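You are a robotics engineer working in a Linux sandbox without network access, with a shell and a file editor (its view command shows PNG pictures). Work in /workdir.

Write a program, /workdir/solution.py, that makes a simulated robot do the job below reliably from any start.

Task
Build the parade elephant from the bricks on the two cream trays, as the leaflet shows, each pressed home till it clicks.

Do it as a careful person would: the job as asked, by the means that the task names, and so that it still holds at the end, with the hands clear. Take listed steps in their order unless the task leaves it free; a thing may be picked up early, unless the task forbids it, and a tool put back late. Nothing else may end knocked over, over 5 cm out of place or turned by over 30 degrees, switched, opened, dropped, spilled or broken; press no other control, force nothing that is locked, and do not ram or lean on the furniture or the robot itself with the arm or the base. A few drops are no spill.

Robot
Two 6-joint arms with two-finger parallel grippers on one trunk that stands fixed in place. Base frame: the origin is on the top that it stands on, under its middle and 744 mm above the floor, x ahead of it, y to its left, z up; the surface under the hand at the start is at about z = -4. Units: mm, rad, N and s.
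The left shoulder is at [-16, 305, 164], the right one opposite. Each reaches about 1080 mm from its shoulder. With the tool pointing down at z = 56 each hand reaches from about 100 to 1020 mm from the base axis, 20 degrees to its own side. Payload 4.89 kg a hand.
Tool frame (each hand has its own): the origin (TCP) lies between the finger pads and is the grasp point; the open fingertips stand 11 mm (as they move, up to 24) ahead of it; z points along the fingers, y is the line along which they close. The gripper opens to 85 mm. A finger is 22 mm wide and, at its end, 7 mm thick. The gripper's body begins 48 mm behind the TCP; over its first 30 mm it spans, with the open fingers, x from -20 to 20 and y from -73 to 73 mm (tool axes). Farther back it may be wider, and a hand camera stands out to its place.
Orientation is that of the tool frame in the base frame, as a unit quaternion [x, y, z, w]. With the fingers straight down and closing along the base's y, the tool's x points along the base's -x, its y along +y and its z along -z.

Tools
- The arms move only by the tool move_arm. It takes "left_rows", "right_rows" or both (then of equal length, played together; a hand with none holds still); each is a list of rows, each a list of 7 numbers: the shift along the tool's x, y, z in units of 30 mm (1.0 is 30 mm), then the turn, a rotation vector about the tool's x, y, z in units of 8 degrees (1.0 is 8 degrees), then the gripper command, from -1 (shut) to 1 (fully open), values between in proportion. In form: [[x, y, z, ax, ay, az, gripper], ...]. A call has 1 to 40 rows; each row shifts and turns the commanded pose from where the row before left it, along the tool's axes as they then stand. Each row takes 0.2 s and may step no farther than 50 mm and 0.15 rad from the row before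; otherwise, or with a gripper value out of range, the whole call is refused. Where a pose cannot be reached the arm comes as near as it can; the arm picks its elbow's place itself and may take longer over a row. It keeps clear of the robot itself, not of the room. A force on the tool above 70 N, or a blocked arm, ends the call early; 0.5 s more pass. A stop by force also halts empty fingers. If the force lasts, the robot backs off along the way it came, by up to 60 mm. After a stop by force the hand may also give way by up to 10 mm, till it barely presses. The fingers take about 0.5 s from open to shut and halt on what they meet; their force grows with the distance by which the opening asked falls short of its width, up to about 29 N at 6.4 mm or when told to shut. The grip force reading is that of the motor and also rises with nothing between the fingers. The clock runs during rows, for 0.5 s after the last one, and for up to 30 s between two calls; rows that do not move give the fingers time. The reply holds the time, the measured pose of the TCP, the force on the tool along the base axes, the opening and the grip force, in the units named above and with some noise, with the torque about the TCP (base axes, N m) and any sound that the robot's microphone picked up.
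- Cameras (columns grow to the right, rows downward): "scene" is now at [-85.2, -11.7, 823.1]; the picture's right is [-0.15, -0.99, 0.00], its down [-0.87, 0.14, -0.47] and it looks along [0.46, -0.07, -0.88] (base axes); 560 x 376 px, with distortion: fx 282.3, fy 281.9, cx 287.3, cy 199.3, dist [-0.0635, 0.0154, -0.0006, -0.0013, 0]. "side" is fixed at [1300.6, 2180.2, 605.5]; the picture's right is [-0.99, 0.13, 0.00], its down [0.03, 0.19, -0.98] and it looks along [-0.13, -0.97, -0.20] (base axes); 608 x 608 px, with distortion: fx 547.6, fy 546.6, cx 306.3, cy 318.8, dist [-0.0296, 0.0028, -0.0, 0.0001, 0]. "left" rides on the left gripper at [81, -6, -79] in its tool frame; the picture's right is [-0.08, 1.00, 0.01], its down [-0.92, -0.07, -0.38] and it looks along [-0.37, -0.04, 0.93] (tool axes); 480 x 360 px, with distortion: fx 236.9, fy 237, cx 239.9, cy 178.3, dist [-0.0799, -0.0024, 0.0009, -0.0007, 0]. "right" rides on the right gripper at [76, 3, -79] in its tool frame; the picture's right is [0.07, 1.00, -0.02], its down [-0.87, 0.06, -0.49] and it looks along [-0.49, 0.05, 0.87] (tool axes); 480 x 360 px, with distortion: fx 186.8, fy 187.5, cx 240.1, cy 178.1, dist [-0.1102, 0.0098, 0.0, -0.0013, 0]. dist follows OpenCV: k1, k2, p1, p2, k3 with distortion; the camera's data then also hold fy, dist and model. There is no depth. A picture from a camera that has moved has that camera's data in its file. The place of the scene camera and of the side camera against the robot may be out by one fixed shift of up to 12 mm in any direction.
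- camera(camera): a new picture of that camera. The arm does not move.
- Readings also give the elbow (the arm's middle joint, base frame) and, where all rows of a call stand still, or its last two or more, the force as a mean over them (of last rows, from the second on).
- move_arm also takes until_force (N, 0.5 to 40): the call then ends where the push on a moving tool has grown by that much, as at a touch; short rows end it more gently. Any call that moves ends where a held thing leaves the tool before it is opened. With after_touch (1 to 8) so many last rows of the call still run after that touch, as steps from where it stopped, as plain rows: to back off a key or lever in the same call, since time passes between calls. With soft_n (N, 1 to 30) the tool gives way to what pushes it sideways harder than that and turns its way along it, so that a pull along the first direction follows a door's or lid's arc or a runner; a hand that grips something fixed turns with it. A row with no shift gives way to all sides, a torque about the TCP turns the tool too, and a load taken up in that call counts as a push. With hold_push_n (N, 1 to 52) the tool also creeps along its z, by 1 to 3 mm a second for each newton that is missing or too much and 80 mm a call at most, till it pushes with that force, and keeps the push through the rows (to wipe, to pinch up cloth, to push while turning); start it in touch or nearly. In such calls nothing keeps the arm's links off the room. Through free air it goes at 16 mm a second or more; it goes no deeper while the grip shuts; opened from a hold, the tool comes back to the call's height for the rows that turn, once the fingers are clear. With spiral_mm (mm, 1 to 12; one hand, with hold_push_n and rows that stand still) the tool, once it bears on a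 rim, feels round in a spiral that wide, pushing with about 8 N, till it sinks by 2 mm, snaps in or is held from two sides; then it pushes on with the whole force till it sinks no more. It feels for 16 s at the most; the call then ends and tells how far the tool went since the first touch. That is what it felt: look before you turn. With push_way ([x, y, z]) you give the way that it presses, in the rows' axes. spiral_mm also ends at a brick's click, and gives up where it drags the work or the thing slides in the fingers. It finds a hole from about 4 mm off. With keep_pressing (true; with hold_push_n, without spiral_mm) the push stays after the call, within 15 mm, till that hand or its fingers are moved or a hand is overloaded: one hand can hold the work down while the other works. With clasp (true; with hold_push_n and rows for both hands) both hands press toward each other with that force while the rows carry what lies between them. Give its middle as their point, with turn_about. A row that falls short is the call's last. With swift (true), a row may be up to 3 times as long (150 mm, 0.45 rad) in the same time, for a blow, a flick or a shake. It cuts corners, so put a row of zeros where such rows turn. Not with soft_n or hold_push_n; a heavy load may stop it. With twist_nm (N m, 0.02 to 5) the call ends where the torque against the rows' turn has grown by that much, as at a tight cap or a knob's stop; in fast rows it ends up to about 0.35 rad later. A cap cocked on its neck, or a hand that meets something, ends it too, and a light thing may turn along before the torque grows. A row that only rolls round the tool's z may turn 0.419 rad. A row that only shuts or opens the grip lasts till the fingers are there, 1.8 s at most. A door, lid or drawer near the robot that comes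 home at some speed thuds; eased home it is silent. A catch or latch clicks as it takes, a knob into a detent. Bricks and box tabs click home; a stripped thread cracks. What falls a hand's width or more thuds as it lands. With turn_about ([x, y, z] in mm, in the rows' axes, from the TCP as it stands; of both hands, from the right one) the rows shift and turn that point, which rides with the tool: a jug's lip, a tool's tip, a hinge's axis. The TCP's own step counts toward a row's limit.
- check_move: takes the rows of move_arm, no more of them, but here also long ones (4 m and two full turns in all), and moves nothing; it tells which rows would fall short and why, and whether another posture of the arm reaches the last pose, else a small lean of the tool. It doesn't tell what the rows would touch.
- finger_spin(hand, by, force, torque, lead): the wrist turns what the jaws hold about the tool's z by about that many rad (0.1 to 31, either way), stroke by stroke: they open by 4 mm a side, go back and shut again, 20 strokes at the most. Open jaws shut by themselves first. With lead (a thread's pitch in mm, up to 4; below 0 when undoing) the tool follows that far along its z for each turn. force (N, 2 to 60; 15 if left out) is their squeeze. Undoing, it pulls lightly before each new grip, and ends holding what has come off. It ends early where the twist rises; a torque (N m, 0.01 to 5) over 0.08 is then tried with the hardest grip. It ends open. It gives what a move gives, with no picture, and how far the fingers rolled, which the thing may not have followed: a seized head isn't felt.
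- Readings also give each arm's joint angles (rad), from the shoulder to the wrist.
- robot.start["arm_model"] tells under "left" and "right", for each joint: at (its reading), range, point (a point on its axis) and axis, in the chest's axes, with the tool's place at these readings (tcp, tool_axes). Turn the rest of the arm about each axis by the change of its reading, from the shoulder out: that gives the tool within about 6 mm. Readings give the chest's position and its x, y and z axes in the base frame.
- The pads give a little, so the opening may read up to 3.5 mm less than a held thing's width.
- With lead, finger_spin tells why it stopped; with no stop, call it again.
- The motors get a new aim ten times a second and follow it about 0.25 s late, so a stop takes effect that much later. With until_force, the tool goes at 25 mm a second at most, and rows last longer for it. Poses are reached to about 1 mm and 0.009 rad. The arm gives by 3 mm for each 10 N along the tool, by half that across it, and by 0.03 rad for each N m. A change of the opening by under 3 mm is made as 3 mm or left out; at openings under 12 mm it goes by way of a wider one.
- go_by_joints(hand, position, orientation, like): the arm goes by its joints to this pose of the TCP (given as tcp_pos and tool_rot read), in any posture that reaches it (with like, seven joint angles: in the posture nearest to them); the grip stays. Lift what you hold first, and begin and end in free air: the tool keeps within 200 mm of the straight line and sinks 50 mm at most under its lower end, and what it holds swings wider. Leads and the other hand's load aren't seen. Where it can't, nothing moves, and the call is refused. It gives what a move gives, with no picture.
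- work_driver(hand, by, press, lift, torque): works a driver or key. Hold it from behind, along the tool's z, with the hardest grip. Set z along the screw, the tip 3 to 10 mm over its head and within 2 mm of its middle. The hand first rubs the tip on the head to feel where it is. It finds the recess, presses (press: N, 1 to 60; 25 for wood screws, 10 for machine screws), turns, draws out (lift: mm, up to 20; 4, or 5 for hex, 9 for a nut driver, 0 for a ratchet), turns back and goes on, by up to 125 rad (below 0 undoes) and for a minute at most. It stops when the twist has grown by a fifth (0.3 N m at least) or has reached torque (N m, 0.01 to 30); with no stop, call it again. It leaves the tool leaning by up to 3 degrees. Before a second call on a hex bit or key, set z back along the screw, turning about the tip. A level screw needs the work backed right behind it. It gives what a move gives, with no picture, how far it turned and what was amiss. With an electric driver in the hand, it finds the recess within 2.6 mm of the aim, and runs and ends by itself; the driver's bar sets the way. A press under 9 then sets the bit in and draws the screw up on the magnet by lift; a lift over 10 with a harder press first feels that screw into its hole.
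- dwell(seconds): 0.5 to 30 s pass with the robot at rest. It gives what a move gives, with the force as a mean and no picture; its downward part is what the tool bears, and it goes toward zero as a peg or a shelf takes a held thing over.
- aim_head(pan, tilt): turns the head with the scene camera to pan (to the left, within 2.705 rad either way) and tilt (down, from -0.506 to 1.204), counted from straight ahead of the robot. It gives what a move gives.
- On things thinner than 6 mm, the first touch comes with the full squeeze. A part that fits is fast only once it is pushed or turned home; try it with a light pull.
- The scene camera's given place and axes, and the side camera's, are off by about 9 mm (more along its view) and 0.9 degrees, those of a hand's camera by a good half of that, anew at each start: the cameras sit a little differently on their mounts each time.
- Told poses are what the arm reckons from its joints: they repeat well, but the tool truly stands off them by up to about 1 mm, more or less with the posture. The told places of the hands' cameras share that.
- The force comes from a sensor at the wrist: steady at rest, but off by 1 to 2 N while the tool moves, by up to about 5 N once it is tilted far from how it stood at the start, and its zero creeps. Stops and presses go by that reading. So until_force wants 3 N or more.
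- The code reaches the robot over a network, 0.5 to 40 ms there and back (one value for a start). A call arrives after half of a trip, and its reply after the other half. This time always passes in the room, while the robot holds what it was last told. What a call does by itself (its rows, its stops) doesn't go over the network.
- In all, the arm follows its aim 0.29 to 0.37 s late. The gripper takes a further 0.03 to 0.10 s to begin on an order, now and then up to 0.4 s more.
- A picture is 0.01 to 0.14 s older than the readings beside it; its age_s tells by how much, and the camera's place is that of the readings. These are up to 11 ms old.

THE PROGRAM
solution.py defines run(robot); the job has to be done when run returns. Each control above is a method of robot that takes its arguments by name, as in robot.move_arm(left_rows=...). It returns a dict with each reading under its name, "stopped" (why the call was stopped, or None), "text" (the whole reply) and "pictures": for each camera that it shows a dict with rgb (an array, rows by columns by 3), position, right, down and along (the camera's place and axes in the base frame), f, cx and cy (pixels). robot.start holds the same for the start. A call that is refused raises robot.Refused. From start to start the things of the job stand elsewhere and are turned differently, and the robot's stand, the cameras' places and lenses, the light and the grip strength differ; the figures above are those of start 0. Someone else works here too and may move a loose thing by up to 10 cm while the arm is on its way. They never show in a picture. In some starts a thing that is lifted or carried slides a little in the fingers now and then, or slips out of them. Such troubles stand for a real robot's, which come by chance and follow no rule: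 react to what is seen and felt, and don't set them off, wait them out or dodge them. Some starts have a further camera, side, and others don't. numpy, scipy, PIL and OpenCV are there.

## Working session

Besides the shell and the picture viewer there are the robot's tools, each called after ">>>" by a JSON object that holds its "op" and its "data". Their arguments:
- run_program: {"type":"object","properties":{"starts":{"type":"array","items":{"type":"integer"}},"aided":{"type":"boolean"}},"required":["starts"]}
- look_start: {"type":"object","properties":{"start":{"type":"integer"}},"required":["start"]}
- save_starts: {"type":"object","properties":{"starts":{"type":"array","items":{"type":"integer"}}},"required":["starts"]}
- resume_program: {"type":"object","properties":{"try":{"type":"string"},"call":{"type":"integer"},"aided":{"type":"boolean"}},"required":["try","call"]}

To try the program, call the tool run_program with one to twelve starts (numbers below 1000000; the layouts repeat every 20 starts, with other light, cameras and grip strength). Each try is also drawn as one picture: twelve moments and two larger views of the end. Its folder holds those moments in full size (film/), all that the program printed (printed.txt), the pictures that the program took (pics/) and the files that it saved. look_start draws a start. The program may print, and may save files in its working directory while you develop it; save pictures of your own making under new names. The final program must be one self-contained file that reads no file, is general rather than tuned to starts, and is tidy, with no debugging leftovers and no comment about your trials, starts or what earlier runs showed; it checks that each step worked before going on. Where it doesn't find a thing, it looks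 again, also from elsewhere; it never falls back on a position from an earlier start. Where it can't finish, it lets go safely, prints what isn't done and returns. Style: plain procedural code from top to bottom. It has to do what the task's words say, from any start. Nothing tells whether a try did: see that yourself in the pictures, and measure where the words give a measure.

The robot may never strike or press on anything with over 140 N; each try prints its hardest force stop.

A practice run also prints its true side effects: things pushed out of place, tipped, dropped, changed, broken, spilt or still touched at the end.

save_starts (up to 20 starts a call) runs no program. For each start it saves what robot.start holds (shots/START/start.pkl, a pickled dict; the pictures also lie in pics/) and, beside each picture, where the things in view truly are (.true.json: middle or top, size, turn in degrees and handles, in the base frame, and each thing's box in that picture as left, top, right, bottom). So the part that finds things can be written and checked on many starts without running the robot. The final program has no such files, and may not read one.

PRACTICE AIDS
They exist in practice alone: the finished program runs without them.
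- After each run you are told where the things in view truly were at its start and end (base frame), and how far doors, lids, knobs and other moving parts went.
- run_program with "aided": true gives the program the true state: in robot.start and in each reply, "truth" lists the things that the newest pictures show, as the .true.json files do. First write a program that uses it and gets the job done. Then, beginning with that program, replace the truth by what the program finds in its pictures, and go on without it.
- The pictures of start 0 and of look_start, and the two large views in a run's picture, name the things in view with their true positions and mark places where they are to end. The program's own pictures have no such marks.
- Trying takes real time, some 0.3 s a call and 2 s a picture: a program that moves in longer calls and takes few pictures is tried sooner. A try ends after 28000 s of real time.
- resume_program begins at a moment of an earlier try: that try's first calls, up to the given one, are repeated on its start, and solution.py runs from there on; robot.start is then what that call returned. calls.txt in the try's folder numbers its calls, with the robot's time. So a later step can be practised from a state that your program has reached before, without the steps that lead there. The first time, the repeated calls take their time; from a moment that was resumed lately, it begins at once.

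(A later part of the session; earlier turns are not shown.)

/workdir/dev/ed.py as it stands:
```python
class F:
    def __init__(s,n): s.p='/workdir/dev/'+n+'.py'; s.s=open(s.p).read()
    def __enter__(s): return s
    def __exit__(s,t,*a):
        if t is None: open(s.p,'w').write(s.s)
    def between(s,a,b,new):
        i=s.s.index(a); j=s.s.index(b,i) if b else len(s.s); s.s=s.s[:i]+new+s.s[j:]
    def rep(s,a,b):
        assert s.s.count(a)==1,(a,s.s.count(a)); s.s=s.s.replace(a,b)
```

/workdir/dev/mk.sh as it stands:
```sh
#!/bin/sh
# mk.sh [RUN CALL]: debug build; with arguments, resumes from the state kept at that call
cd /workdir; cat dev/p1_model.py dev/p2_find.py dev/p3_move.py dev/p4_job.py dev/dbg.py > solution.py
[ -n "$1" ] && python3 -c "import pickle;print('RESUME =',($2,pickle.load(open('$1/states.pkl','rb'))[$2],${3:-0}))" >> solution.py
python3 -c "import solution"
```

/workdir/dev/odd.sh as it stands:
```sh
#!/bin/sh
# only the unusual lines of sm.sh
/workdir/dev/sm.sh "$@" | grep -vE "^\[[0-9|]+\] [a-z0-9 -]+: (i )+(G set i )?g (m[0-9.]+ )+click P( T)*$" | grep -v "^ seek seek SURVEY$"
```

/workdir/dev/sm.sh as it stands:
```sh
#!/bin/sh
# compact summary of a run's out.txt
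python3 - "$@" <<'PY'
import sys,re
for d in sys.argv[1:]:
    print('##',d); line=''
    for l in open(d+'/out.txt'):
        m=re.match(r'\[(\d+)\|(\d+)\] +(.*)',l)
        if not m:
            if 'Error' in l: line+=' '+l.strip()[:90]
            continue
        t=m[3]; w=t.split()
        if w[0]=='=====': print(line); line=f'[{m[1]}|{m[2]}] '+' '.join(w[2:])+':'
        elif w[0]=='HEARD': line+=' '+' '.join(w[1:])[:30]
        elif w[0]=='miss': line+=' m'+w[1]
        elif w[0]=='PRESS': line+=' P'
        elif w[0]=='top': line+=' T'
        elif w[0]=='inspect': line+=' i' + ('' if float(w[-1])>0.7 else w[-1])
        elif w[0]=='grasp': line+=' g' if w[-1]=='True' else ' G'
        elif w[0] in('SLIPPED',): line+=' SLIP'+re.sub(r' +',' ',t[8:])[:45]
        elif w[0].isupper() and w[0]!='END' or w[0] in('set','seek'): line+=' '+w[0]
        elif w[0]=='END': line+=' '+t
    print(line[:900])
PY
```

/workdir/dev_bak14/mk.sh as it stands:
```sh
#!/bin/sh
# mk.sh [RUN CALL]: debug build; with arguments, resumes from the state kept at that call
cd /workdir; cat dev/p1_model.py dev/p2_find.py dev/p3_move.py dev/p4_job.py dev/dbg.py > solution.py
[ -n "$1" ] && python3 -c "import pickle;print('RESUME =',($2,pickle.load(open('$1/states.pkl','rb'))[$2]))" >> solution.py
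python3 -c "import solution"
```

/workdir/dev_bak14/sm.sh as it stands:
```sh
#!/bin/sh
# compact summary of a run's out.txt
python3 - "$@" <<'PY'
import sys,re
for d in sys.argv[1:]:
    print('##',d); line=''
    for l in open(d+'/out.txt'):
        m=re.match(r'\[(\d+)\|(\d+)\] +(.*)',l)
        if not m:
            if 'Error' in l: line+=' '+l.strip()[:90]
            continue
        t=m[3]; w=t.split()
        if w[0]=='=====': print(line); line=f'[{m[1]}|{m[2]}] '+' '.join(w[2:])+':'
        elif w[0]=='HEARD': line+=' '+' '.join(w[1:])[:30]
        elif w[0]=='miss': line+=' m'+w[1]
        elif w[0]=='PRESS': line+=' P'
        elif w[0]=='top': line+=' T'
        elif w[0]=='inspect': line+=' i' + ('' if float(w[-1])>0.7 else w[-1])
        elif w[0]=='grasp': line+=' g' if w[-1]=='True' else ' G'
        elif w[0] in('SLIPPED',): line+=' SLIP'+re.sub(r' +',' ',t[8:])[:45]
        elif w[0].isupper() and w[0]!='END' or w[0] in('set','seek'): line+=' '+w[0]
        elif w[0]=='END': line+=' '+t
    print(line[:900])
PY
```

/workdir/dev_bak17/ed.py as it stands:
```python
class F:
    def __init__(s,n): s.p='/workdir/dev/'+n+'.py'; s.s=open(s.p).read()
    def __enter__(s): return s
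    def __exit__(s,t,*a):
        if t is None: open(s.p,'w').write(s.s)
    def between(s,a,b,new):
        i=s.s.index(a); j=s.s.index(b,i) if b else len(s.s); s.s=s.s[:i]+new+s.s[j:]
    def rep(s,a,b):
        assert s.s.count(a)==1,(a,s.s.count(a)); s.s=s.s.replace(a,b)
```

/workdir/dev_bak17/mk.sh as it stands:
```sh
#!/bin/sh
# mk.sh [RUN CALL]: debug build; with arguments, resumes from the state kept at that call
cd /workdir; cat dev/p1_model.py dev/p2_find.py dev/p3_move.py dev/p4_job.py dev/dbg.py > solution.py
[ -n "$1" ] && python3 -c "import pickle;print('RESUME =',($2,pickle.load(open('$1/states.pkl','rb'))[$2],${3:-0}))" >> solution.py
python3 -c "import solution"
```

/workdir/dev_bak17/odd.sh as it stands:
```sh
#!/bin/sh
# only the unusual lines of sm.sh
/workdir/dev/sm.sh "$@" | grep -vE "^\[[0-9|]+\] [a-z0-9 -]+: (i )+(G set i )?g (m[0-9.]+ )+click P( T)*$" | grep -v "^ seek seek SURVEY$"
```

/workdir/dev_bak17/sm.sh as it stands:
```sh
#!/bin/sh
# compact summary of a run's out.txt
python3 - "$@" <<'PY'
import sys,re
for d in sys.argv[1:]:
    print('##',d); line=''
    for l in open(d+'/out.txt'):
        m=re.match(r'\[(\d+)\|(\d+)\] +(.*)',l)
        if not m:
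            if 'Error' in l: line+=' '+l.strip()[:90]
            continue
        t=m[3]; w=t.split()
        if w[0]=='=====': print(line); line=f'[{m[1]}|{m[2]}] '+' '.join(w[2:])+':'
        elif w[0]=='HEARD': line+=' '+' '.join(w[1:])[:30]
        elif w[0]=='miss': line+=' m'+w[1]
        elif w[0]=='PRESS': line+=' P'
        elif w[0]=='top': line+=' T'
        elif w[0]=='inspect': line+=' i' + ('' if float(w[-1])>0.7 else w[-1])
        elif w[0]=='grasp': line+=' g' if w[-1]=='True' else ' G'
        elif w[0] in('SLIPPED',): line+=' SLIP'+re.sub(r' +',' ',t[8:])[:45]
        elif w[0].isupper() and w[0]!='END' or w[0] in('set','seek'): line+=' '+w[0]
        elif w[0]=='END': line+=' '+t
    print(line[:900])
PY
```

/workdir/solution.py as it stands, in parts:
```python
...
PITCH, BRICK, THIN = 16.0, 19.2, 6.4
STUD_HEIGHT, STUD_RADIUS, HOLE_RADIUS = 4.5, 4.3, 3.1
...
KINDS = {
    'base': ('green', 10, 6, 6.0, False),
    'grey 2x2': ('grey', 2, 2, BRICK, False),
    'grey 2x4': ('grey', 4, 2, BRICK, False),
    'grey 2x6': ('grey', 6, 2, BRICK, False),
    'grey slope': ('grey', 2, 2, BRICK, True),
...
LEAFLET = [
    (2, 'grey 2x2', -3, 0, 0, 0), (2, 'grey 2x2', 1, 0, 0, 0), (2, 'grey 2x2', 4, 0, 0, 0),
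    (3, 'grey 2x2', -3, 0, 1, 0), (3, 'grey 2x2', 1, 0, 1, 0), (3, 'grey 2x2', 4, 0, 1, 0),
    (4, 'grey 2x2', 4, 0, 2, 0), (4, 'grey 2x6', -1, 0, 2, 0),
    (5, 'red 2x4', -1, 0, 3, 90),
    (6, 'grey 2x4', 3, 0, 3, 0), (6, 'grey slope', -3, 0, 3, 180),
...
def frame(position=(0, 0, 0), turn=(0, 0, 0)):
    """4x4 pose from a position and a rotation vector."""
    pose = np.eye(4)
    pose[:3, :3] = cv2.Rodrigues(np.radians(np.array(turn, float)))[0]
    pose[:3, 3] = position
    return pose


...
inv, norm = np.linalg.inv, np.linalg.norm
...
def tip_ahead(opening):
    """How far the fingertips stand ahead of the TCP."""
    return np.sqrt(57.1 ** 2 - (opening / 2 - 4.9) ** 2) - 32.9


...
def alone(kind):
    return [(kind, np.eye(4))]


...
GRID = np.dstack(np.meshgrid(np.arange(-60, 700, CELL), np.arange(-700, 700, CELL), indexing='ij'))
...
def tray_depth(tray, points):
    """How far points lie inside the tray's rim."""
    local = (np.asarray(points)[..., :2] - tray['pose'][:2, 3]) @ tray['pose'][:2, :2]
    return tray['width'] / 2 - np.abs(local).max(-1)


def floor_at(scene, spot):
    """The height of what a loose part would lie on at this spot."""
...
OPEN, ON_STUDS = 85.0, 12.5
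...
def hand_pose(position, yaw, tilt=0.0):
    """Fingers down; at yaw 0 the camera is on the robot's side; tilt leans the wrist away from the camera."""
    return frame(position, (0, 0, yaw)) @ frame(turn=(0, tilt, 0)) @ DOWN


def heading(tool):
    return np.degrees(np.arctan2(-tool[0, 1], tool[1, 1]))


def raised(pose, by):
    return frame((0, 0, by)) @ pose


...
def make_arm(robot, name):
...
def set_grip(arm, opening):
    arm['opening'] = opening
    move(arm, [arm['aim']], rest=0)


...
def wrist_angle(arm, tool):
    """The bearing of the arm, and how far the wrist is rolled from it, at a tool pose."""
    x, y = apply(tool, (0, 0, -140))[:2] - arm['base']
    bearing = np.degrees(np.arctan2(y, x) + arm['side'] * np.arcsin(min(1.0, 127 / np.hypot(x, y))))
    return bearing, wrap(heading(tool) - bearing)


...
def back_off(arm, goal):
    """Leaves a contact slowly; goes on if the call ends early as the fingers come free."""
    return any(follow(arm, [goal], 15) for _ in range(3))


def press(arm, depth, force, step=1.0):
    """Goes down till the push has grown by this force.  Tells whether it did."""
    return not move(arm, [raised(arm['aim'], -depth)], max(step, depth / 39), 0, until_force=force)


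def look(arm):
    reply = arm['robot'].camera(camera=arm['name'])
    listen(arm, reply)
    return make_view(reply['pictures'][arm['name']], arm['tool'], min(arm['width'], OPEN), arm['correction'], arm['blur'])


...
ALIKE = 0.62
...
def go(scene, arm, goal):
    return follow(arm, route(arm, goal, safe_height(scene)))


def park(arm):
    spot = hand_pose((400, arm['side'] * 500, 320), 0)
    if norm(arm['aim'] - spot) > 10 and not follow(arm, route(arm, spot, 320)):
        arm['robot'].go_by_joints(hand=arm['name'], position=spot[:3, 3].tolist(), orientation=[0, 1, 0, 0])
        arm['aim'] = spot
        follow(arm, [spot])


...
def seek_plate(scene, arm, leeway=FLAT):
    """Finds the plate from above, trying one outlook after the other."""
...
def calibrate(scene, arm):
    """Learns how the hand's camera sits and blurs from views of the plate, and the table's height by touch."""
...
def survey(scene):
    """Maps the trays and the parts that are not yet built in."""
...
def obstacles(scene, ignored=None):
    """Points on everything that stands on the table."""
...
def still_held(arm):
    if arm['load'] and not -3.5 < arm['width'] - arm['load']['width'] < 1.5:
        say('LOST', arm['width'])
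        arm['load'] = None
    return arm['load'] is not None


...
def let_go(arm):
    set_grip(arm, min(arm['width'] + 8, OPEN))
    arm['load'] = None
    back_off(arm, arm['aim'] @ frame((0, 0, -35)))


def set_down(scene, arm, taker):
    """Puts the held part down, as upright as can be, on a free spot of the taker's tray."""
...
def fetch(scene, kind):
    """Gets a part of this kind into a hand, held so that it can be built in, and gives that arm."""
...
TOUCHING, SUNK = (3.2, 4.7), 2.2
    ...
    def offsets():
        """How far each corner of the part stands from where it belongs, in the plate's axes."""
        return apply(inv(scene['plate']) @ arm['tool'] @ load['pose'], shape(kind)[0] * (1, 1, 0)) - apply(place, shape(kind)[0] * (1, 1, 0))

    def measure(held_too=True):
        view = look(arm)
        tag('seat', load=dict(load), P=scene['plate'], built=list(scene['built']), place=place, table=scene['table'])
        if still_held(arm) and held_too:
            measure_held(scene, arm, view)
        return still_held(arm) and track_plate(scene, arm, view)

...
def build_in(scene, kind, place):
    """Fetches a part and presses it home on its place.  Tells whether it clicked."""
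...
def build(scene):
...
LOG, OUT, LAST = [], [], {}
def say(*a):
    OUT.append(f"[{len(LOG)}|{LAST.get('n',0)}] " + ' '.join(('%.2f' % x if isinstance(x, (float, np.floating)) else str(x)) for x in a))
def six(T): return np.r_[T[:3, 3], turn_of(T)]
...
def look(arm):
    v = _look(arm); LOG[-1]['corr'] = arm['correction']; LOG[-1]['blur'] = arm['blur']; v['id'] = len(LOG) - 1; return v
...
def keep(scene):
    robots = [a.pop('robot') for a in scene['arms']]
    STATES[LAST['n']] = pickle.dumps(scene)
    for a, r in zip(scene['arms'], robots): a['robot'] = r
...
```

```bash
cd /workdir/dev && python3 - <<'E'
from ed import F
with F('p2_find') as f:
    f.rep("red + 0.35, light + 1.7],","red + 0.35, light + 1.7, np.log(235) - colours.max(-1)],")
with F('p4_job') as f:
    f.rep("""    for number in (0, 5, 10, 1, 4, 6):
""","""    for attempt, number in enumerate((0, 5, 10, 1, 4, 6, 0)):
""")
    f.rep("""            if likeness > ALIKE:
                scene['plate'] = frame(""","""            if likeness > ALIKE - 0.03 * attempt:
                scene['plate'] = frame(""")
    f.rep("""    views = []
    for yaw, beyond""","""    least = ALIKE - 0.04 * min(2, sum(norm(spot - other) < 20 for other in scene['false spots']))
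    views = []
    for yaw, beyond""")
    f.rep("found['likeness'] > ALIKE and stands_apart","found['likeness'] > least and stands_apart")
    f.rep("""        measure()
        say('  seen after', offsets().mean(0))
        if still_held(arm) and max(height, offsets()[:, 2].mean()) < SUNK:
            return True
""","""        if not measure():
            return False
        say('  seen after', offsets().mean(0))
        if max(height, offsets()[:, 2].mean()) < SUNK:
            return True
""")
    f.between("def build(scene)",None,'''def build(scene):
    """Works through the leaflet and has a last look at the whole."""
    for step, kind, x, y, layer, turn in LEAFLET[len(scene['built']) - 1:]:
        say('=====', step, kind, x, y, layer)
        keep(scene)
        place = frame((x * PITCH, y * PITCH, KINDS['base'][3] + layer * BRICK), (0, 0, turn))
        if not build_in(scene, kind, place):
            print(f'Step {step}: the {kind} sits on its place, but no click was heard.')
    arm = min(scene['arms'], key=lambda arm: norm((arm['tool'] - scene['plate'])[:2, 3]))
    set_grip(arm, OPEN)
    seek_plate(scene, arm)


def withdraw(scene, arm):
    """Puts down what the hand still holds and takes it clear of the work."""
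    if still_held(arm) and not any(set_down(scene, arm, taker) for taker in scene['arms']):
        press(arm, arm['aim'][2, 3] - scene['table'], 4)
        let_go(arm)
    park(arm)


def run(robot):
    scene = {'arms': [make_arm(robot, 'left'), make_arm(robot, 'right')], 'table': 0.0, 'built': alone('base'),
             'trays': {}, 'loose': [], 'surveys': 0, 'false spots': []}
    try:
        for arm in scene['arms']:
            park(arm)
        for arm in scene['arms']:
            calibrate(scene, arm)
        survey(scene)
        if 'before' in globals(): before(scene)
        build(scene)
        print('The elephant is built.')
    except (RuntimeError, robot.Refused) as trouble:
        say('Error', trouble)
        missing = [f'{kind} (step {step})' for step, kind, *_ in LEAFLET[len(scene['built']) - 1:]]
        print(f"Stopped: {trouble}.  Not done: {', '.join(missing) or 'the last check'}.")
    for arm in sorted(scene['arms'], key=lambda arm: arm['load'] is not None):
        withdraw(scene, arm)
''')
    f.rep('''on a free spot of the taker's tray."""''','''on a free spot of the taker's tray.  Tells whether the hand is empty."""''')
    f.rep("""        if not still_held(arm):
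            return
        if arrived:""","""        if not still_held(arm):
            return True
        if arrived:""")
    f.rep("""            let_go(arm)
            return
    raise RuntimeError(f'there is no room to put the {kind} down')
""","""            let_go(arm)
            return True
    return False


def put_by(scene, arm, takers):
    """Puts the held part on the tray of the first of these arms that has room for it."""
    if not any(set_down(scene, arm, taker) for taker in takers):
        raise RuntimeError(f"there is no room to put the {arm['load']['kind']} down")
""")
    f.rep("                set_down(scene, arm, arm)\n","                put_by(scene, arm, sorted(arms, key=lambda other: other is not arm))\n")
    f.rep("set_down(scene, arm, next(other for other in scene['arms'] if other is not arm))","put_by(scene, arm, sorted(scene['arms'], key=lambda other: other is arm))")
E
cat > hook_drop.py <<'E'

def before(scene):
    rng = np.random.default_rng(int(abs(scene['plate'][0, 3]) * 100))
    for kind in ['grey 2x2', 'grey 2x6', 'grey slope', 'pink slope', 'red plate', 'red 2x4', 'orange plate', 'yellow 2x2']:
        if rng.random() < 0.3: continue
        arm = fetch(scene, kind)
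        tray = scene['trays'][arm['name']]; points, cells = obstacles(scene), GRID[::8, ::8]
        spots = cells[(tray_depth(tray, cells) > 45) & (norm(cells - arm['base'], axis=-1) > 275)]
        spot = max(spots, key=lambda spot: norm(points[:, :2] - spot, axis=1).min())
        go(scene, arm, hand_pose((*spot, rng.uniform(90, 150)), rng.uniform(-50, 50), rng.uniform(35, 60)))
        set_grip(arm, 85); arm['load'] = None
        scene['loose'].append({'kind': kind, 'pose': frame((*spot, floor_at(scene, spot))), 'likeness': 0.0, 'tries': 3})
        say('DROPPED', kind, spot)
    survey(scene)
E
./mk.sh; cat hook_drop.py >> ../solution.py
```

```text
  File "<stdin>", line 75
    ""","""            let_go(arm)
        ^^^^^^^^^^^^^^^^^^^^^^^^^^
SyntaxError: invalid syntax. Perhaps you forgot a comma?
```

>>> {"op": "run_program", "data": {"starts": [12,13,14,15], "aided": true}}

```text
start 12: the program ran to its end; ended at 1074 s after 669 calls; force stops 0; side effects: none; picture: runs/018_start12/film.png
truly, at the start (base frame, mm): green base plate middle [320.0, 84.0, 1.0], turned -81.0 degrees; grey two-by-two brick middle [305.0, 229.0, 11.0], turned 10.0 degrees; grey two-by-two brick middle [411.0, 369.0, 11.0], turned -96.0 degrees; grey two-by-two brick middle [271.0, -88.0, 11.0], turned 33.0 degrees; grey two-by-two brick middle [297.0, -166.0, 11.0], turned -177.0 degrees; grey two-by-two brick middle [389.0, -235.0, 11.0], turned -86.0 degrees; grey two-by-two brick middle [413.0, 262.0, 11.0], turned 81.0 degrees; grey two-by-six brick middle [420.0, -81.0, 11.0], turned 56.0 degrees; grey two-by-two brick middle [283.0, 416.0, 11.0], turned -124.0 degrees; red two-by-four brick middle [470.0, 422.0, 11.0], turned 80.0 degrees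; grey two-by-two sloped brick middle [260.0, 369.0, 11.0], turned -4.0 degrees; grey two-by-four brick middle [479.0, -113.0, 11.0], turned 14.0 degrees; pink two-by-two sloped brick middle [480.0, 253.0, 11.0], turned -85.0 degrees; pink two-by-two sloped brick middle [479.0, -178.0, 11.0], turned 114.0 degrees; grey two-by-two sloped brick middle [338.0, -267.0, 11.0], turned -56.0 degrees; yellow two-by-two brick middle [381.0, 216.0, 11.0], turned -130.0 degrees
truly, at the end (base frame, mm): green base plate middle [260.0, 84.0, 1.0], turned -79.0 degrees; grey two-by-two brick middle [269.0, 36.0, 33.0], turned -79.0 degrees; grey two-by-two brick middle [257.0, 99.0, 14.0], turned -169.0 degrees; grey two-by-two brick middle [249.0, 146.0, 52.0], turned 101.0 degrees; grey two-by-two brick middle [257.0, 99.0, 33.0], turned -79.0 degrees; grey two-by-two brick middle [248.0, 146.0, 14.0], turned 11.0 degrees; grey two-by-two brick middle [269.0, 36.0, 14.0], turned 11.0 degrees; grey two-by-six brick middle [263.0, 68.0, 52.0], turned 101.0 degrees; grey two-by-two brick middle [248.0, 146.0, 33.0], turned 101.0 degrees; red two-by-four brick middle [263.0, 68.0, 71.0], turned 11.0 degrees; grey two-by-two sloped brick middle [249.0, 146.0, 90.0], turned 101.0 degrees; grey two-by-four brick middle [252.0, 131.0, 71.0], turned 101.0 degrees; pink two-by-two sloped brick middle [270.0, 118.0, 90.0], turned 11.0 degrees; pink two-by-two sloped brick middle [239.0, 112.0, 90.0], turned -169.0 degrees; grey two-by-two sloped brick middle [269.0, 36.0, 71.0], turned -79.0 degrees; yellow two-by-two brick middle [264.0, 68.0, 90.0], turned -170.0 degrees

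start 13: the program ran to its end; ended at 1199 s after 710 calls; force stops 0; side effects: none; picture: runs/018_start13/film.png
truly, at the start (base frame, mm): green base plate middle [344.0, -1.0, -1.0], turned -69.0 degrees; grey two-by-two brick middle [265.0, 179.0, 9.0], turned 165.0 degrees; grey two-by-two brick middle [249.0, 319.0, 9.0], turned -135.0 degrees; grey two-by-two brick middle [184.0, -275.0, 9.0], turned 102.0 degrees; grey two-by-two brick middle [324.0, 133.0, 9.0], turned 93.0 degrees; grey two-by-two brick middle [236.0, -371.0, 9.0], turned -117.0 degrees; grey two-by-two brick middle [193.0, 335.0, 9.0], turned -16.0 degrees; grey two-by-six brick middle [317.0, -199.0, 9.0], turned 88.0 degrees; grey two-by-two brick middle [89.0, 197.0, 5.0], turned -50.0 degrees; red two-by-four brick middle [327.0, 328.0, 9.0], turned 14.0 degrees; grey two-by-two sloped brick middle [369.0, -207.0, 9.0], turned 170.0 degrees; grey two-by-four brick middle [267.0, -170.0, 9.0], turned 86.0 degrees; pink two-by-two sloped brick middle [265.0, -254.0, 9.0], turned 141.0 degrees; pink two-by-two sloped brick middle [379.0, 176.0, 9.0], turned -167.0 degrees; grey two-by-two sloped brick middle [277.0, -343.0, 9.0], turned -135.0 degrees; yellow two-by-two brick middle [392.0, 228.0, 9.0], turned 91.0 degrees
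truly, at the end (base frame, mm): green base plate middle [348.0, -1.0, -1.0], turned -67.0 degrees; grey two-by-two brick middle [341.0, 14.0, 12.0], turned 113.0 degrees; grey two-by-two brick middle [366.0, -45.0, 31.0], turned -157.0 degrees; grey two-by-two brick middle [323.0, 58.0, 31.0], turned 23.0 degrees; grey two-by-two brick middle [366.0, -45.0, 12.0], turned 113.0 degrees; grey two-by-two brick middle [323.0, 58.0, 12.0], turned 113.0 degrees; grey two-by-two brick middle [341.0, 14.0, 31.0], turned -67.0 degrees; grey two-by-six brick middle [354.0, -16.0, 50.0], turned 113.0 degrees; grey two-by-two brick middle [323.0, 58.0, 50.0], turned -157.0 degrees; red two-by-four brick middle [354.0, -16.0, 69.0], turned 23.0 degrees; grey two-by-two sloped brick middle [367.0, -45.0, 69.0], turned -67.0 degrees; grey two-by-four brick middle [329.0, 43.0, 69.0], turned 113.0 degrees; pink two-by-two sloped brick middle [321.0, 22.0, 89.0], turned -157.0 degrees; pink two-by-two sloped brick middle [350.0, 35.0, 89.0], turned 23.0 degrees; grey two-by-two sloped brick middle [323.0, 58.0, 89.0], turned 113.0 degrees; yellow two-by-two brick middle [354.0, -16.0, 89.0], turned 23.0 degrees

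start 14: the program ran to its end; ended at 2375 s after 1602 calls; force stops 0; side effects: none; picture: runs/018_start14/film.png
truly, at the start (base frame, mm): green base plate middle [390.0, -33.0, 4.0], turned -122.0 degrees; grey two-by-two brick middle [268.0, -412.0, 15.0], turned 115.0 degrees; grey two-by-two brick middle [314.0, -391.0, 15.0], turned -155.0 degrees; grey two-by-two brick middle [211.0, 167.0, 15.0], turned -23.0 degrees; grey two-by-two brick middle [376.0, 277.0, 15.0], turned -94.0 degrees; grey two-by-two brick middle [352.0, 209.0, 15.0], turned 133.0 degrees; grey two-by-two brick middle [399.0, -344.0, 15.0], turned -117.0 degrees; grey two-by-six brick middle [423.0, -231.0, 15.0], turned -124.0 degrees; grey two-by-two brick middle [271.0, 292.0, 15.0], turned 136.0 degrees; red two-by-four brick middle [328.0, 326.0, 15.0], turned 145.0 degrees; grey two-by-two sloped brick middle [366.0, -213.0, 15.0], turned -171.0 degrees; grey two-by-four brick middle [309.0, -207.0, 15.0], turned 96.0 degrees; pink two-by-two sloped brick middle [320.0, 167.0, 15.0], turned -8.0 degrees; pink two-by-two sloped brick middle [233.0, -274.0, 15.0], turned -158.0 degrees; grey two-by-two sloped brick middle [255.0, 364.0, 15.0], turned -178.0 degrees; yellow two-by-two brick middle [186.0, 241.0, 15.0], turned 109.0 degrees
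truly, at the end (base frame, mm): green base plate middle [398.0, -31.0, 4.0], turned -121.0 degrees; grey two-by-two brick middle [408.0, -18.0, 37.0], turned 149.0 degrees; grey two-by-two brick middle [375.0, -73.0, 37.0], turned -121.0 degrees; grey two-by-two brick middle [434.0, 22.0, 56.0], turned -121.0 degrees; grey two-by-two brick middle [407.0, -17.0, 18.0], turned 149.0 degrees; grey two-by-two brick middle [431.0, 24.0, 18.0], turned -31.0 degrees; grey two-by-two brick middle [374.0, -72.0, 18.0], turned -31.0 degrees; grey two-by-six brick middle [393.0, -46.0, 56.0], turned -121.0 degrees; grey two-by-two brick middle [433.0, 23.0, 37.0], turned 59.0 degrees; red two-by-four brick middle [395.0, -47.0, 76.0], turned 149.0 degrees; grey two-by-two sloped brick middle [366.0, -213.0, 15.0], turned -171.0 degrees; grey two-by-four brick middle [427.0, 8.0, 76.0], turned -121.0 degrees; pink two-by-two sloped brick middle [434.0, -15.0, 93.0], turned -31.0 degrees; pink two-by-two sloped brick middle [367.0, 92.0, 5.0], turned 166.0 degrees; grey two-by-two sloped brick middle [378.0, -75.0, 76.0], turned -121.0 degrees; yellow two-by-two brick middle [186.0, 241.0, 15.0], turned 109.0 degrees
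Step 7: the pink slope sits on its place, but no click was heard.
Traceback (most recent call last):
  File "solution.py", line 1367, in run
    try: (resumed if RESUME else _run)(Spy(robot))
         ~~~~~~~~~~~~~~~~~~~~~~~~~~~~~^^^^^^^^^^^^
  File "solution.py", line 1319, in run
    build(scene)
    ~~~~~^^^^^^^
  File "solution.py", line 1305, in build
    if not build_in(scene, kind, place):
           ~~~~~~~~^^^^^^^^^^^^^^^^^^^^
  File "solution.py", line 1277, in build_in
    arm = fetch(scene, kind)
  File "solution.py", line 1147, in fetch
    raise RuntimeError(f'no {kind} could be taken')
RuntimeError: no pink slope could be taken

start 15: the program ran to its end; ended at 845 s after 537 calls; force stops 0; side effects: elephant is still touched; picture: runs/018_start15/film.png
truly, at the start (base frame, mm): green base plate middle [386.0, -71.0, 4.0], turned -46.0 degrees; grey two-by-two brick middle [291.0, -350.0, 15.0], turned 0.0 degrees; grey two-by-two brick middle [456.0, 103.0, 15.0], turned 44.0 degrees; grey two-by-two brick middle [286.0, -244.0, 15.0], turned 74.0 degrees; grey two-by-two brick middle [449.0, 271.0, 15.0], turned -114.0 degrees; grey two-by-two brick middle [347.0, 308.0, 15.0], turned 104.0 degrees; grey two-by-two brick middle [465.0, -422.0, 15.0], turned -8.0 degrees; grey two-by-six brick middle [469.0, -287.0, 15.0], turned 147.0 degrees; grey two-by-two brick middle [155.0, 121.0, 11.0], turned -113.0 degrees; red two-by-four brick middle [362.0, -417.0, 15.0], turned -154.0 degrees; grey two-by-two sloped brick middle [394.0, 131.0, 15.0], turned -117.0 degrees; grey two-by-four brick middle [363.0, 238.0, 15.0], turned 13.0 degrees; pink two-by-two sloped brick middle [280.0, -297.0, 15.0], turned 0.0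 degrees; pink two-by-two sloped brick middle [275.0, 200.0, 15.0], turned -11.0 degrees; grey two-by-two sloped brick middle [251.0, 267.0, 15.0], turned -13.0 degrees; yellow two-by-two brick middle [299.0, -440.0, 15.0], turned -95.0 degrees
truly, at the end (base frame, mm): green base plate middle [382.0, -75.0, 4.0], turned -45.0 degrees; grey two-by-two brick middle [372.0, -62.0, 37.0], turned -45.0 degrees; grey two-by-two brick middle [371.0, -63.0, 18.0], turned -45.0 degrees; grey two-by-two brick middle [338.0, -29.0, 37.0], turned 45.0 degrees; grey two-by-two brick middle [337.0, -30.0, 18.0], turned -135.0 degrees; grey two-by-two brick middle [418.0, -108.0, 37.0], turned 45.0 degrees; grey two-by-two brick middle [417.0, -109.0, 18.0], turned -45.0 degrees; grey two-by-six brick middle [396.0, -84.0, 56.0], turned 135.0 degrees; grey two-by-two brick middle [339.0, -28.0, 56.0], turned -135.0 degrees; red two-by-four brick middle [397.0, -83.0, 75.0], turned -135.0 degrees; grey two-by-two sloped brick middle [420.0, -105.0, 75.0], turned -45.0 degrees; grey two-by-four brick middle [352.0, -38.0, 75.0], turned -45.0 degrees; pink two-by-two sloped brick middle [376.0, -37.0, 93.0], turned 45.0 degrees; pink two-by-two sloped brick middle [208.0, 206.0, 224.0], turned -8.0 degrees; grey two-by-two sloped brick middle [251.0, 267.0, 15.0], turned -13.0 degrees; yellow two-by-two brick middle [299.0, -440.0, 15.0], turned -95.0 degrees
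Step 7: the pink slope sits on its place, but no click was heard.
ll last):
  File "solution.py", line 1367, in run
    try: (resumed if RESUME else _run)(Spy(robot))
         ~~~~~~~~~~~~~~~~~~~~~~~~~~~~~^^^^^^^^^^^^
  File "solution.py", line 1319, in run
    build(scene)
    ~~~~~^^^^^^^
  File "solution.py", line 1305, in build
    if not build_in(scene, kind, place):
           ~~~~~~~~^^^^^^^^^^^^^^^^^^^^
  File "solution.py", line 1281, in build_in
    seek_plate(scene, arm)
    ~~~~~~~~~~^^^^^^^^^^^^
  File "solution.py", line 753, in seek_plate
    raise RuntimeError('the base plate is not to be seen')
RuntimeError: the base plate is not to be seen
```

```bash
cd /workdir && dev/odd.sh runs/018_* | cut -c1-400; for s in 14 15; do echo "## $s"; awk '/===== 7 pink slope 2 -1/,/END/' runs/018_start$s/out.txt | head -62 | grep -v "  slip"| cut -c1-150; done
```

```text
## runs/018_start12
[22|82] grey 2x2 -3 0 0: i g m0.80 P m0.49 click P T
[60|329] red 2x4 -1 0 3: i g SLIP[-0.44 -0.17 4.04 0.01 -1.55 0.48] 0.76 m0.82 m0.54 click P T
[98|579] red plate 2 0 5: i G set i g m0.49 P m0.37 click P T END time 1073.70 cpu 96.61
## runs/018_start13
[22|82] grey 2x2 -3 0 0: i i g m0.49 P m0.20 P m0.97 m0.67 P m0.38 click P T
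[80|458] grey 2x4 3 0 3: i g m0.83 m0.46 P click T T
[112|672] red plate 2 0 5: i g m0.59 P m1.18 m0.58 click P T END time 1199.40 cpu 130.91
## runs/018_start14
[26|110] grey 2x2 1 0 0: i g m0.68 P m0.77 P m0.46 P m0.40 click P T
[59|305] grey 2x6 -1 0 2: i g m0.82 m0.74 P click T T
[69|368] grey 2x4 3 0 3: i g m1.17 m0.67 P m0.49 click P T T
[82|450] pink slope 2 -1 4: i g m0.47 P m0.30 click P pop, pop, pop T T T T T
[88|493] pink slope 2 1 4: i G set i g seek m1.99 m0.53 P m1.18 P m0.70 P m0.79 P m0.54 P m0.28 P m0.28 P m0.34 P m0.88 m0.74 P T i0.53 FALLEN i0.60 SURVEY i g m1.46 m0.46 P m1.10 P m0.76 P m0.11 P m0.62 P m1.03 m0.30 P m0.42 P m0.43 P m0.66 P T i0.51 FALLEN i0.56 SURVEY i0.52 FALLEN i0.57 SURVEY i0.51 FALLEN i0.58 SURVEY SURVEY SURVEY SURVEY SURVEY SURVEY SURVEY SURVEY SURVEY SURVEY SURVEY SURVEY
## runs/018_start15
[22|82] grey 2x2 -3 0 0: i g m0.29 P m0.58 P m0.74 P m0.32 click P T
[44|205] grey 2x2 1 0 1: i g m0.29 P m0.23 P m0.44 P m0.08 click P T
[76|402] grey slope -3 0 3: i g seek seek seek set BY i g m0.66 click P T
[86|466] pink slope 2 -1 4: i g m0.40 click P pop, pop, pop T T T T T
[90|504] pink slope 2 1 4: i g seek seek seek seek seek seek raise RuntimeError('the base plate is not to be seen') RuntimeError: the base plate is not to be seen END time 844.60 cpu 97.16
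## 14
[82|450] ===== 7 pink slope 2 -1 4
[83|453] inspect pink slope [319.19 166.5   -8.64] 0.85
[83|454] grasp (0, 0, 6.5, 5, 0, np.float64(5.6)) True
[84|456]   pre [ 0.33 -0.07 -0.   -0.   -0.    0.07] 0.80
[84|459]   gripped 31.60 [-0.56 -0.32 -0.02 -0.01 -0.11 -0.15]
[85|463]   held [ 0.1   0.01 -0.01  0.01  0.19  0.13] 0.79
[85|463]   plate [-0.4   0.39  0.02] 0.81
[85|467]   touch [-0.26  0.16  4.71] 0 [ 0.  -0.3  2.4]
[86|468]   plate [ 0.04 -0.11 -0.05] 0.77
[86|468]   miss 0.47 [-0.29  0.3   4.7 ] True
[86|469]   PRESS pink slope (0, 0) [-0.46 -0.03  4.4 ] 0 [ 0.3 -0.5  2.5]
[87|470]   held [ 0.25 -0.15 -0.01 -0.    0.18  0.27] 0.77
[87|470]   plate [ 0.03 -0.07  0.02] 0.78
[87|470]   seen after [-0.65  0.18  4.4 ]
[87|472]   touch [-0.64 -0.31  3.2 ] 0 [-0.1  0.5  2.2]
[88|473]   plate [-0.59 -0.01 -0.08] 0.77
[88|473]   miss 0.30 [-0.02 -0.25  3.2 ] True
[88|474] HEARD click
[88|474]   PRESS pink slope (0, 0) [-0.08 -0.37  0.1 ] 1 [-0.3 -0.6  2.1]
[88|480] HEARD pop, pop, pop
[88|480]   top -6 0 [-1.47  0.05  0.04 -0.02 -0.47  0.18] 0.00 -2
[88|483]   top -6 -5 [-0.96  0.37 -0.16  0.35 -0.46  0.03] 0.00 -2
[88|486]   top -6 5 [-1.5  -0.44 -0.36 -0.17 -0.19  0.03] 0.00 -2
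[88|489]   top -6 0 [-0.97  0.09 -0.26  0.14  0.08  0.03] 0.00 -2
[88|492]   top -6 0 [-0.75  0.07 -0.46 -0.06 -0.22  0.03] 0.00 -2
[88|493] ===== 7 pink slope 2 1 4
[89|498] inspect pink slope [ 232.83 -273.28 -157.82] 0.85
[89|499] grasp (180, 0, 6.5, 5, 15, np.float64(5.4)) False
[90|501]   pre [ 0.41  0.57 -0.    0.   -0.   -0.15] 0.76
[90|504]   gripped 31.60 [-0.89 -0.21  0.22  0.11 -0.1   0.1 ]
[90|507] set down [ 424.9 -364.    34.5   -0.  -165.    -0. ] -15.00 0.00
[90|508]    at [-0.84 -0.   -0.33 -0.08 -0.07 -0.24]
[91|513] inspect pink slope [ 420.16 -363.79 -179.68] 0.87
[91|514] grasp (180, 0, 6.5, 5, 0, np.float64(36.7)) True
[92|516]   pre [ 0.69  0.23 -0.   -0.   -0.    0.12] 0.87
[92|519]   gripped 31.60 [-1.15  0.29  0.38  0.23 -0.11  0.2 ]
[93|523]   held [ 0.7   0.33 -0.01  0.    0.07 -0.24] 0.67
[93|523]   plate [ 1.14 -1.92  0.4 ] 0.39
[94|526] seek plate [395.33 -32.95  -0.75   0.     0.    59.3 ] 0.64
[95|529]   held [ 0.14  0.68 -0.01  0.01  0.01 -0.33] 0.65
[95|529]   plate [-0.4   0.07 -0.03] 0.56
[95|533]   touch [ 0.84 -0.61  6.91] 0 [1.  0.1 0.9]
[96|534]   held [-1.14  0.14 -0.03  0.01  0.11 -0.4 ] 0.58
[96|534]   plate [-0.32 -0.02 -0.05] 0.51
[96|534]   miss 1.99 [ 0.59 -1.82  4.71] True
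[96|536]   touch [-0.31 -0.49  4.41] 0 [ 1.5 -0.3  0.4]
[97|537]   plate [-0.05 -0.13  0.03] 0.51
[97|537]   miss 0.53 [-0.26 -0.38  4.41] True
[97|538]   PRESS pink slope (0, 0) [ 0.57 -0.69  4.62] 0 [0.9 0.1 0.8]
[98|539]   held [-1.05  0.45 -0.03  0.01  0.1  -0.49] 0.59
## 15
[86|466] ===== 7 pink slope 2 -1 4
[87|469]   beside orange plate [ 350.49 -290.41  167.63] 0.87
[87|469] inspect pink slope [ 279.9  -296.      1.29] 0.84
[87|470] grasp (0, 0, 6.5, 5, 0, np.float64(15.2)) True
[88|472]   pre [ 0.54  0.19  0.   -0.   -0.   -0.95] 0.76
[88|475]   gripped 32.00 [-0.   -0.1   0.22  0.23  0.23  0.03]
[89|479]   held [-1.41 -0.33 -0.02  0.05 -0.23 -0.61] 0.84
[89|479]   plate [-0.39 -0.22  0.28] 0.77
[89|483]   touch [-0.78 -0.29  4.01] 0 [ 1.4 -0.2  2. ]
[90|484]   plate [-0.56  0.03 -0.01] 0.76
[90|484]   miss 0.40 [-0.21 -0.31  4.01] True
[90|485] HEARD click
[90|485]   PRESS pink slope (0, 0) [ 0.58 -0.42 -0.69] 1 [ 1.6 -0.3  2.8]
[90|491] HEARD pop, pop, pop
[90|491]   top -6 0 [-0.5  -0.17  0.48 -0.21 -0.09  0.06] 0.00 -2
[90|494]   top -6 -5 [-1.54  0.07  0.38  0.24 -0.28  0.06] 0.00 -2
[90|497]   top -6 5 [-1.37  0.11  0.28 -0.11 -0.04  0.06] 0.00 -2
[90|500]   top -6 0 [-0.64  0.11  0.18  0.04 -0.11  0.06] 0.00 -2
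[90|503]   top -6 0 [-0.78 -0.17  0.18  0.32 -0.49  0.06] 0.00 -2
[90|504] ===== 7 pink slope 2 1 4
[91|509] inspect pink slope [275.18 200.49 -12.01] 0.80
[91|510] grasp (0, 0, 6.5, 5, 0, np.float64(14.1)) True
[92|512]   pre [ 0.41 -0.45  0.   -0.   -0.   -0.39] 0.74
[92|515]   gripped 32.00 [ 0.03  0.21  0.55 -0.02 -0.23  0.05]
[93|519]   held [ 0.42 -0.4  -0.   -0.06  0.12  0.6 ] 0.81
[93|519]   plate [0.74 0.35 0.25] 0.42
[94|522] seek plate [382.01 -76.87  -0.68   0.     0.   134.38] 0.51
[95|525] seek plate [382.4  -76.55  -0.68   0.     0.   134.92] 0.54
[96|528] seek plate [381.83 -76.56  -0.68   0.     0.   134.78] 0.51
[97|531] seek plate [119.13 670.83  -0.68   0.     0.     0.6 ] 0.33
[98|534] seek plate [381.71 -73.93  -0.68   0.     0.   134.8 ] 0.61
[99|537] seek plate [-38.23 728.89  -0.68  -0.    -0.   -21.8 ] 0.00
[99|537] Traceback (most recent call last):
  File "solution.py", line 1367, in run
    try: (resumed if RESUME else _run)(Spy(robot))
         ~~~~~~~~~~~~~~~~~~~~~~~~~~~~~^^^^^^^^^^^^
  File "solution.py", line 1319, in run
    build(scene)
    ~~~~~^^^^^^^
  File "solution.py", line 1305, in build
    if not build_in(scene, kind, place):
           ~~~~~~~~^^^^^^^^^^^^^^^^^^^^
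  File "solution.py", line 1281, in build_in
    seek_plate(scene, arm)
    ~~~~~~~~~~^^^^^^^^^^^^
  File "solution.py", line 753, in seek_plate
    raise RuntimeError('the base plate is not to be seen')
RuntimeError: the base plate is not to be seen

[99|537] END time 844.60 cpu 97.16
```

View /workdir/runs/018_start15/film.png

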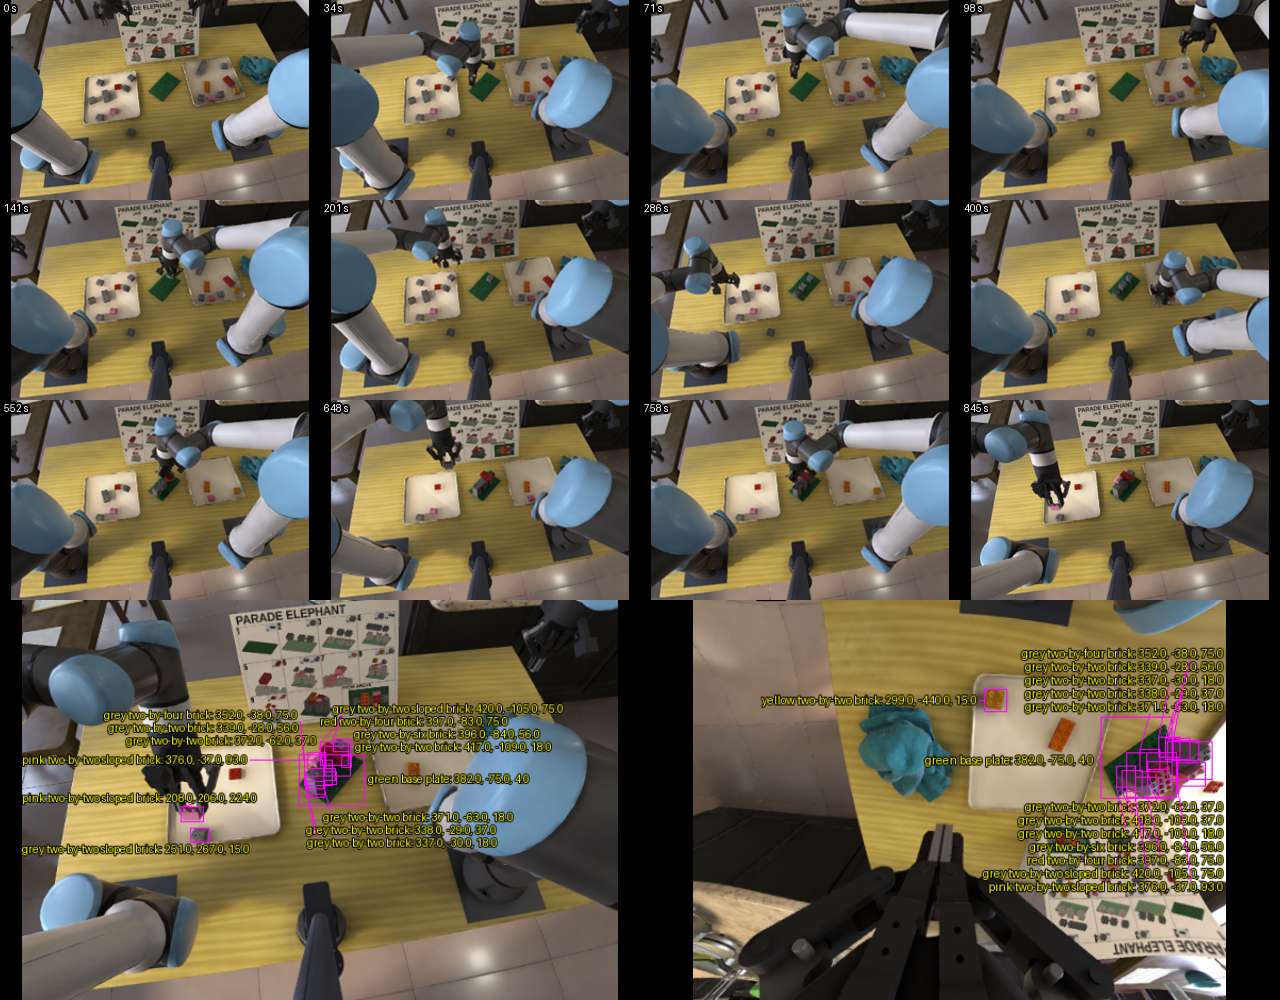

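```bash
cd /workdir/dev && cat > /tmp/e1.py <<'E'
from ed import F
with F('p2_find') as f:
    f.rep("red + 0.35, light + 1.7],","red + 0.35, light + 1.7, np.log(235) - colours.max(-1)],")
with F('p4_job') as f:
    f.rep("""    for number in (0, 5, 10, 1, 4, 6):
""","""    for attempt, number in enumerate((0, 5, 10, 1, 4, 6, 0)):
""")
    f.rep("""            if likeness > ALIKE:
                scene['plate'] = frame(""","""            if likeness > ALIKE - 0.03 * attempt:
                scene['plate'] = frame(""")
    f.rep("""    views = []
    for yaw, beyond""","""    least = ALIKE - 0.04 * min(2, sum(norm(spot - other) < 20 for other in scene['false spots']))
    views = []
    for yaw, beyond""")
    f.rep("found['likeness'] > ALIKE and stands_apart","found['likeness'] > least and stands_apart")
    f.rep("""        measure()
        say('  seen after', offsets().mean(0))
        if still_held(arm) and max(height, offsets()[:, 2].mean()) < SUNK:
            return True
""","""        if not measure():
            return False
        say('  seen after', offsets().mean(0))
        if max(height, offsets()[:, 2].mean()) < SUNK:
            return True
""")
    f.between("def build(scene)",None,'''def build(scene):
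    """Works through the leaflet and has a last look at the whole."""
    for step, kind, x, y, layer, turn in LEAFLET[len(scene['built']) - 1:]:
        say('=====', step, kind, x, y, layer)
        keep(scene)
        place = frame((x * PITCH, y * PITCH, KINDS['base'][3] + layer * BRICK), (0, 0, turn))
        if not build_in(scene, kind, place):
            print(f'Step {step}: the {kind} sits on its place, but no click was heard.')
    arm = min(scene['arms'], key=lambda arm: norm((arm['tool'] - scene['plate'])[:2, 3]))
    set_grip(arm, OPEN)
    seek_plate(scene, arm)


def withdraw(scene, arm):
    """Puts down what the hand still holds and takes it clear of the work."""
    if still_held(arm) and not any(set_down(scene, arm, taker) for taker in scene['arms']):
        press(arm, arm['aim'][2, 3] - scene['table'], 4)
        let_go(arm)
    park(arm)


def run(robot):
    scene = {'arms': [make_arm(robot, 'left'), make_arm(robot, 'right')], 'table': 0.0, 'built': alone('base'),
             'trays': {}, 'loose': [], 'surveys': 0, 'false spots': []}
    try:
        for arm in scene['arms']:
            park(arm)
        for arm in scene['arms']:
            calibrate(scene, arm)
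        survey(scene)
        if 'before' in globals(): before(scene)
        build(scene)
        print('The elephant is built.')
    except (RuntimeError, robot.Refused) as trouble:
        say('Error', trouble)
        missing = [f'{kind} (step {step})' for step, kind, *_ in LEAFLET[len(scene['built']) - 1:]]
        print(f"Stopped: {trouble}.  Not done: {', '.join(missing) or 'the last check'}.")
    for arm in sorted(scene['arms'], key=lambda arm: arm['load'] is not None):
        withdraw(scene, arm)
''')
    f.rep("on a free spot of the taker's tray.","on a free spot of the taker's tray.  Tells whether the hand is empty.")
    f.rep("""        if not still_held(arm):
            return
        if arrived:""","""        if not still_held(arm):
            return True
        if arrived:""")
    f.rep("""            let_go(arm)
            return
    raise RuntimeError(f'there is no room to put the {kind} down')
""",'''            let_go(arm)
            return True
    return False


def put_by(scene, arm, takers):
    """Puts the held part on the tray of the first of these arms that has room for it."""
    if not any(set_down(scene, arm, taker) for taker in takers):
        raise RuntimeError(f"there is no room to put the {arm['load']['kind']} down")
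''')
    f.rep("                set_down(scene, arm, arm)\n","                put_by(scene, arm, sorted(arms, key=lambda other: other is not arm))\n")
    f.rep("set_down(scene, arm, next(other for other in scene['arms'] if other is not arm))","put_by(scene, arm, sorted(scene['arms'], key=lambda other: other is arm))")
E
PYTHONPATH=. python3 /tmp/e1.py && cat > hook_x.py <<'E'

def before(scene):
    arm = min(scene['arms'], key=lambda arm: norm((arm['tool'] - scene['plate'])[:2, 3]))
    scene['table'] = arm['table']; arm['opening'] = 0
    def truth():
        look(arm); say('TRUTH', [(t['centre'][2], t['tilt']) for t in LAST['truth'] or []])
    back_off(arm, raised(arm['aim'], 50)); truth()
    h = heading(arm['aim'])
    for x, y, z in [(64, 0, 4), (-16, 0, 4), (32, 11, 4), (-16, 8, 4), (-16, 16, 4), (-16, 24, 4), (64, 0, 4), (-16, 0, 4)]:
        top = scene['plate'] @ frame((x, y, 6 + z * BRICK + STUD_HEIGHT + tip_ahead(0)))
        tool = min((top @ hand_pose((0, 0, 0), yaw) for yaw in (0, 180)), key=lambda tool: abs(wrist_angle(arm, tool)[1]))
        go(scene, arm, raised(tool, 10))
        press(arm, 32, 26, 1)
        say('  top', x, y, six(inv(tool) @ arm['tool']))
        back_off(arm, raised(arm['aim'], 50)); truth()
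    raise SystemError
E
./mk.sh runs/018_start15 466 491 && cat hook_x.py >> ../solution.py && echo ok; awk '/===== 6 grey slope/,/===== 7/' ../runs/018_start15/out.txt | grep -v "  slip"| cut -c1-150 | head -24
```

```text
ok
[76|402] ===== 6 grey slope -3 0 3
[77|405] inspect grey slope [ 393.99  130.77 -116.63] 0.84
[77|406] grasp (180, 0, 6.5, 5, 0, np.float64(18.8)) True
[78|408]   pre [ 0.42  0.23 -0.    0.   -0.    0.03] 0.84
[78|411]   gripped 31.70 [ 0.64  0.01  0.05  0.06 -0.1   0.03]
[79|417] seek plate [386.14 -73.48  -0.68   0.     0.   133.21] 0.84
[80|420]   held [ 0.5  -0.7  -0.   -0.03 -0.01  0.56] 0.52
[80|420]   plate [ 0.55 -3.62 -0.06] 0.81
[81|424] seek plate [385.94 -73.41  -0.68   0.     0.   133.2 ] 0.83
[82|429] seek plate [385.97 -73.28  -0.68   0.     0.   133.23] 0.85
[82|433] set down [ 435.46 -379.3    32.91    0.    180.      0.  ] -15.00 0.03
[82|434]    at [-0.64 -1.2   0.11 -0.11  0.23 -0.23]
[82|439] BY JOINTS
[83|443] inspect grey slope [ 436.69 -379.94 -179.34] 0.84
[83|444] grasp (180, 0, 6.5, 5, 0, np.float64(50.0)) True
[84|446]   pre [ 0.42 -0.17 -0.   -0.   -0.   -0.  ] 0.85
[84|449]   gripped 31.70 [-0.21  0.03 -0.38 -0.11 -0.34 -0.25]
[85|453]   held [ 0.24 -0.23 -0.02  0.    0.05 -0.08] 0.54
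[85|453]   plate [ 1.35 -1.85  0.73] 0.78
[85|457]   touch [-0.3   0.31  3.32] 0 [ 1.3 -0.8  1.9]
[86|458]   plate [0.23 0.4  0.13] 0.78
[86|458]   miss 0.66 [-0.53  0.02  3.32] True
[86|459] HEARD click
[86|459]   PRESS grey slope (0, 0) [-0.59 -0.77  0.01] 1 [ 1.2 -0.8  2.4]
```

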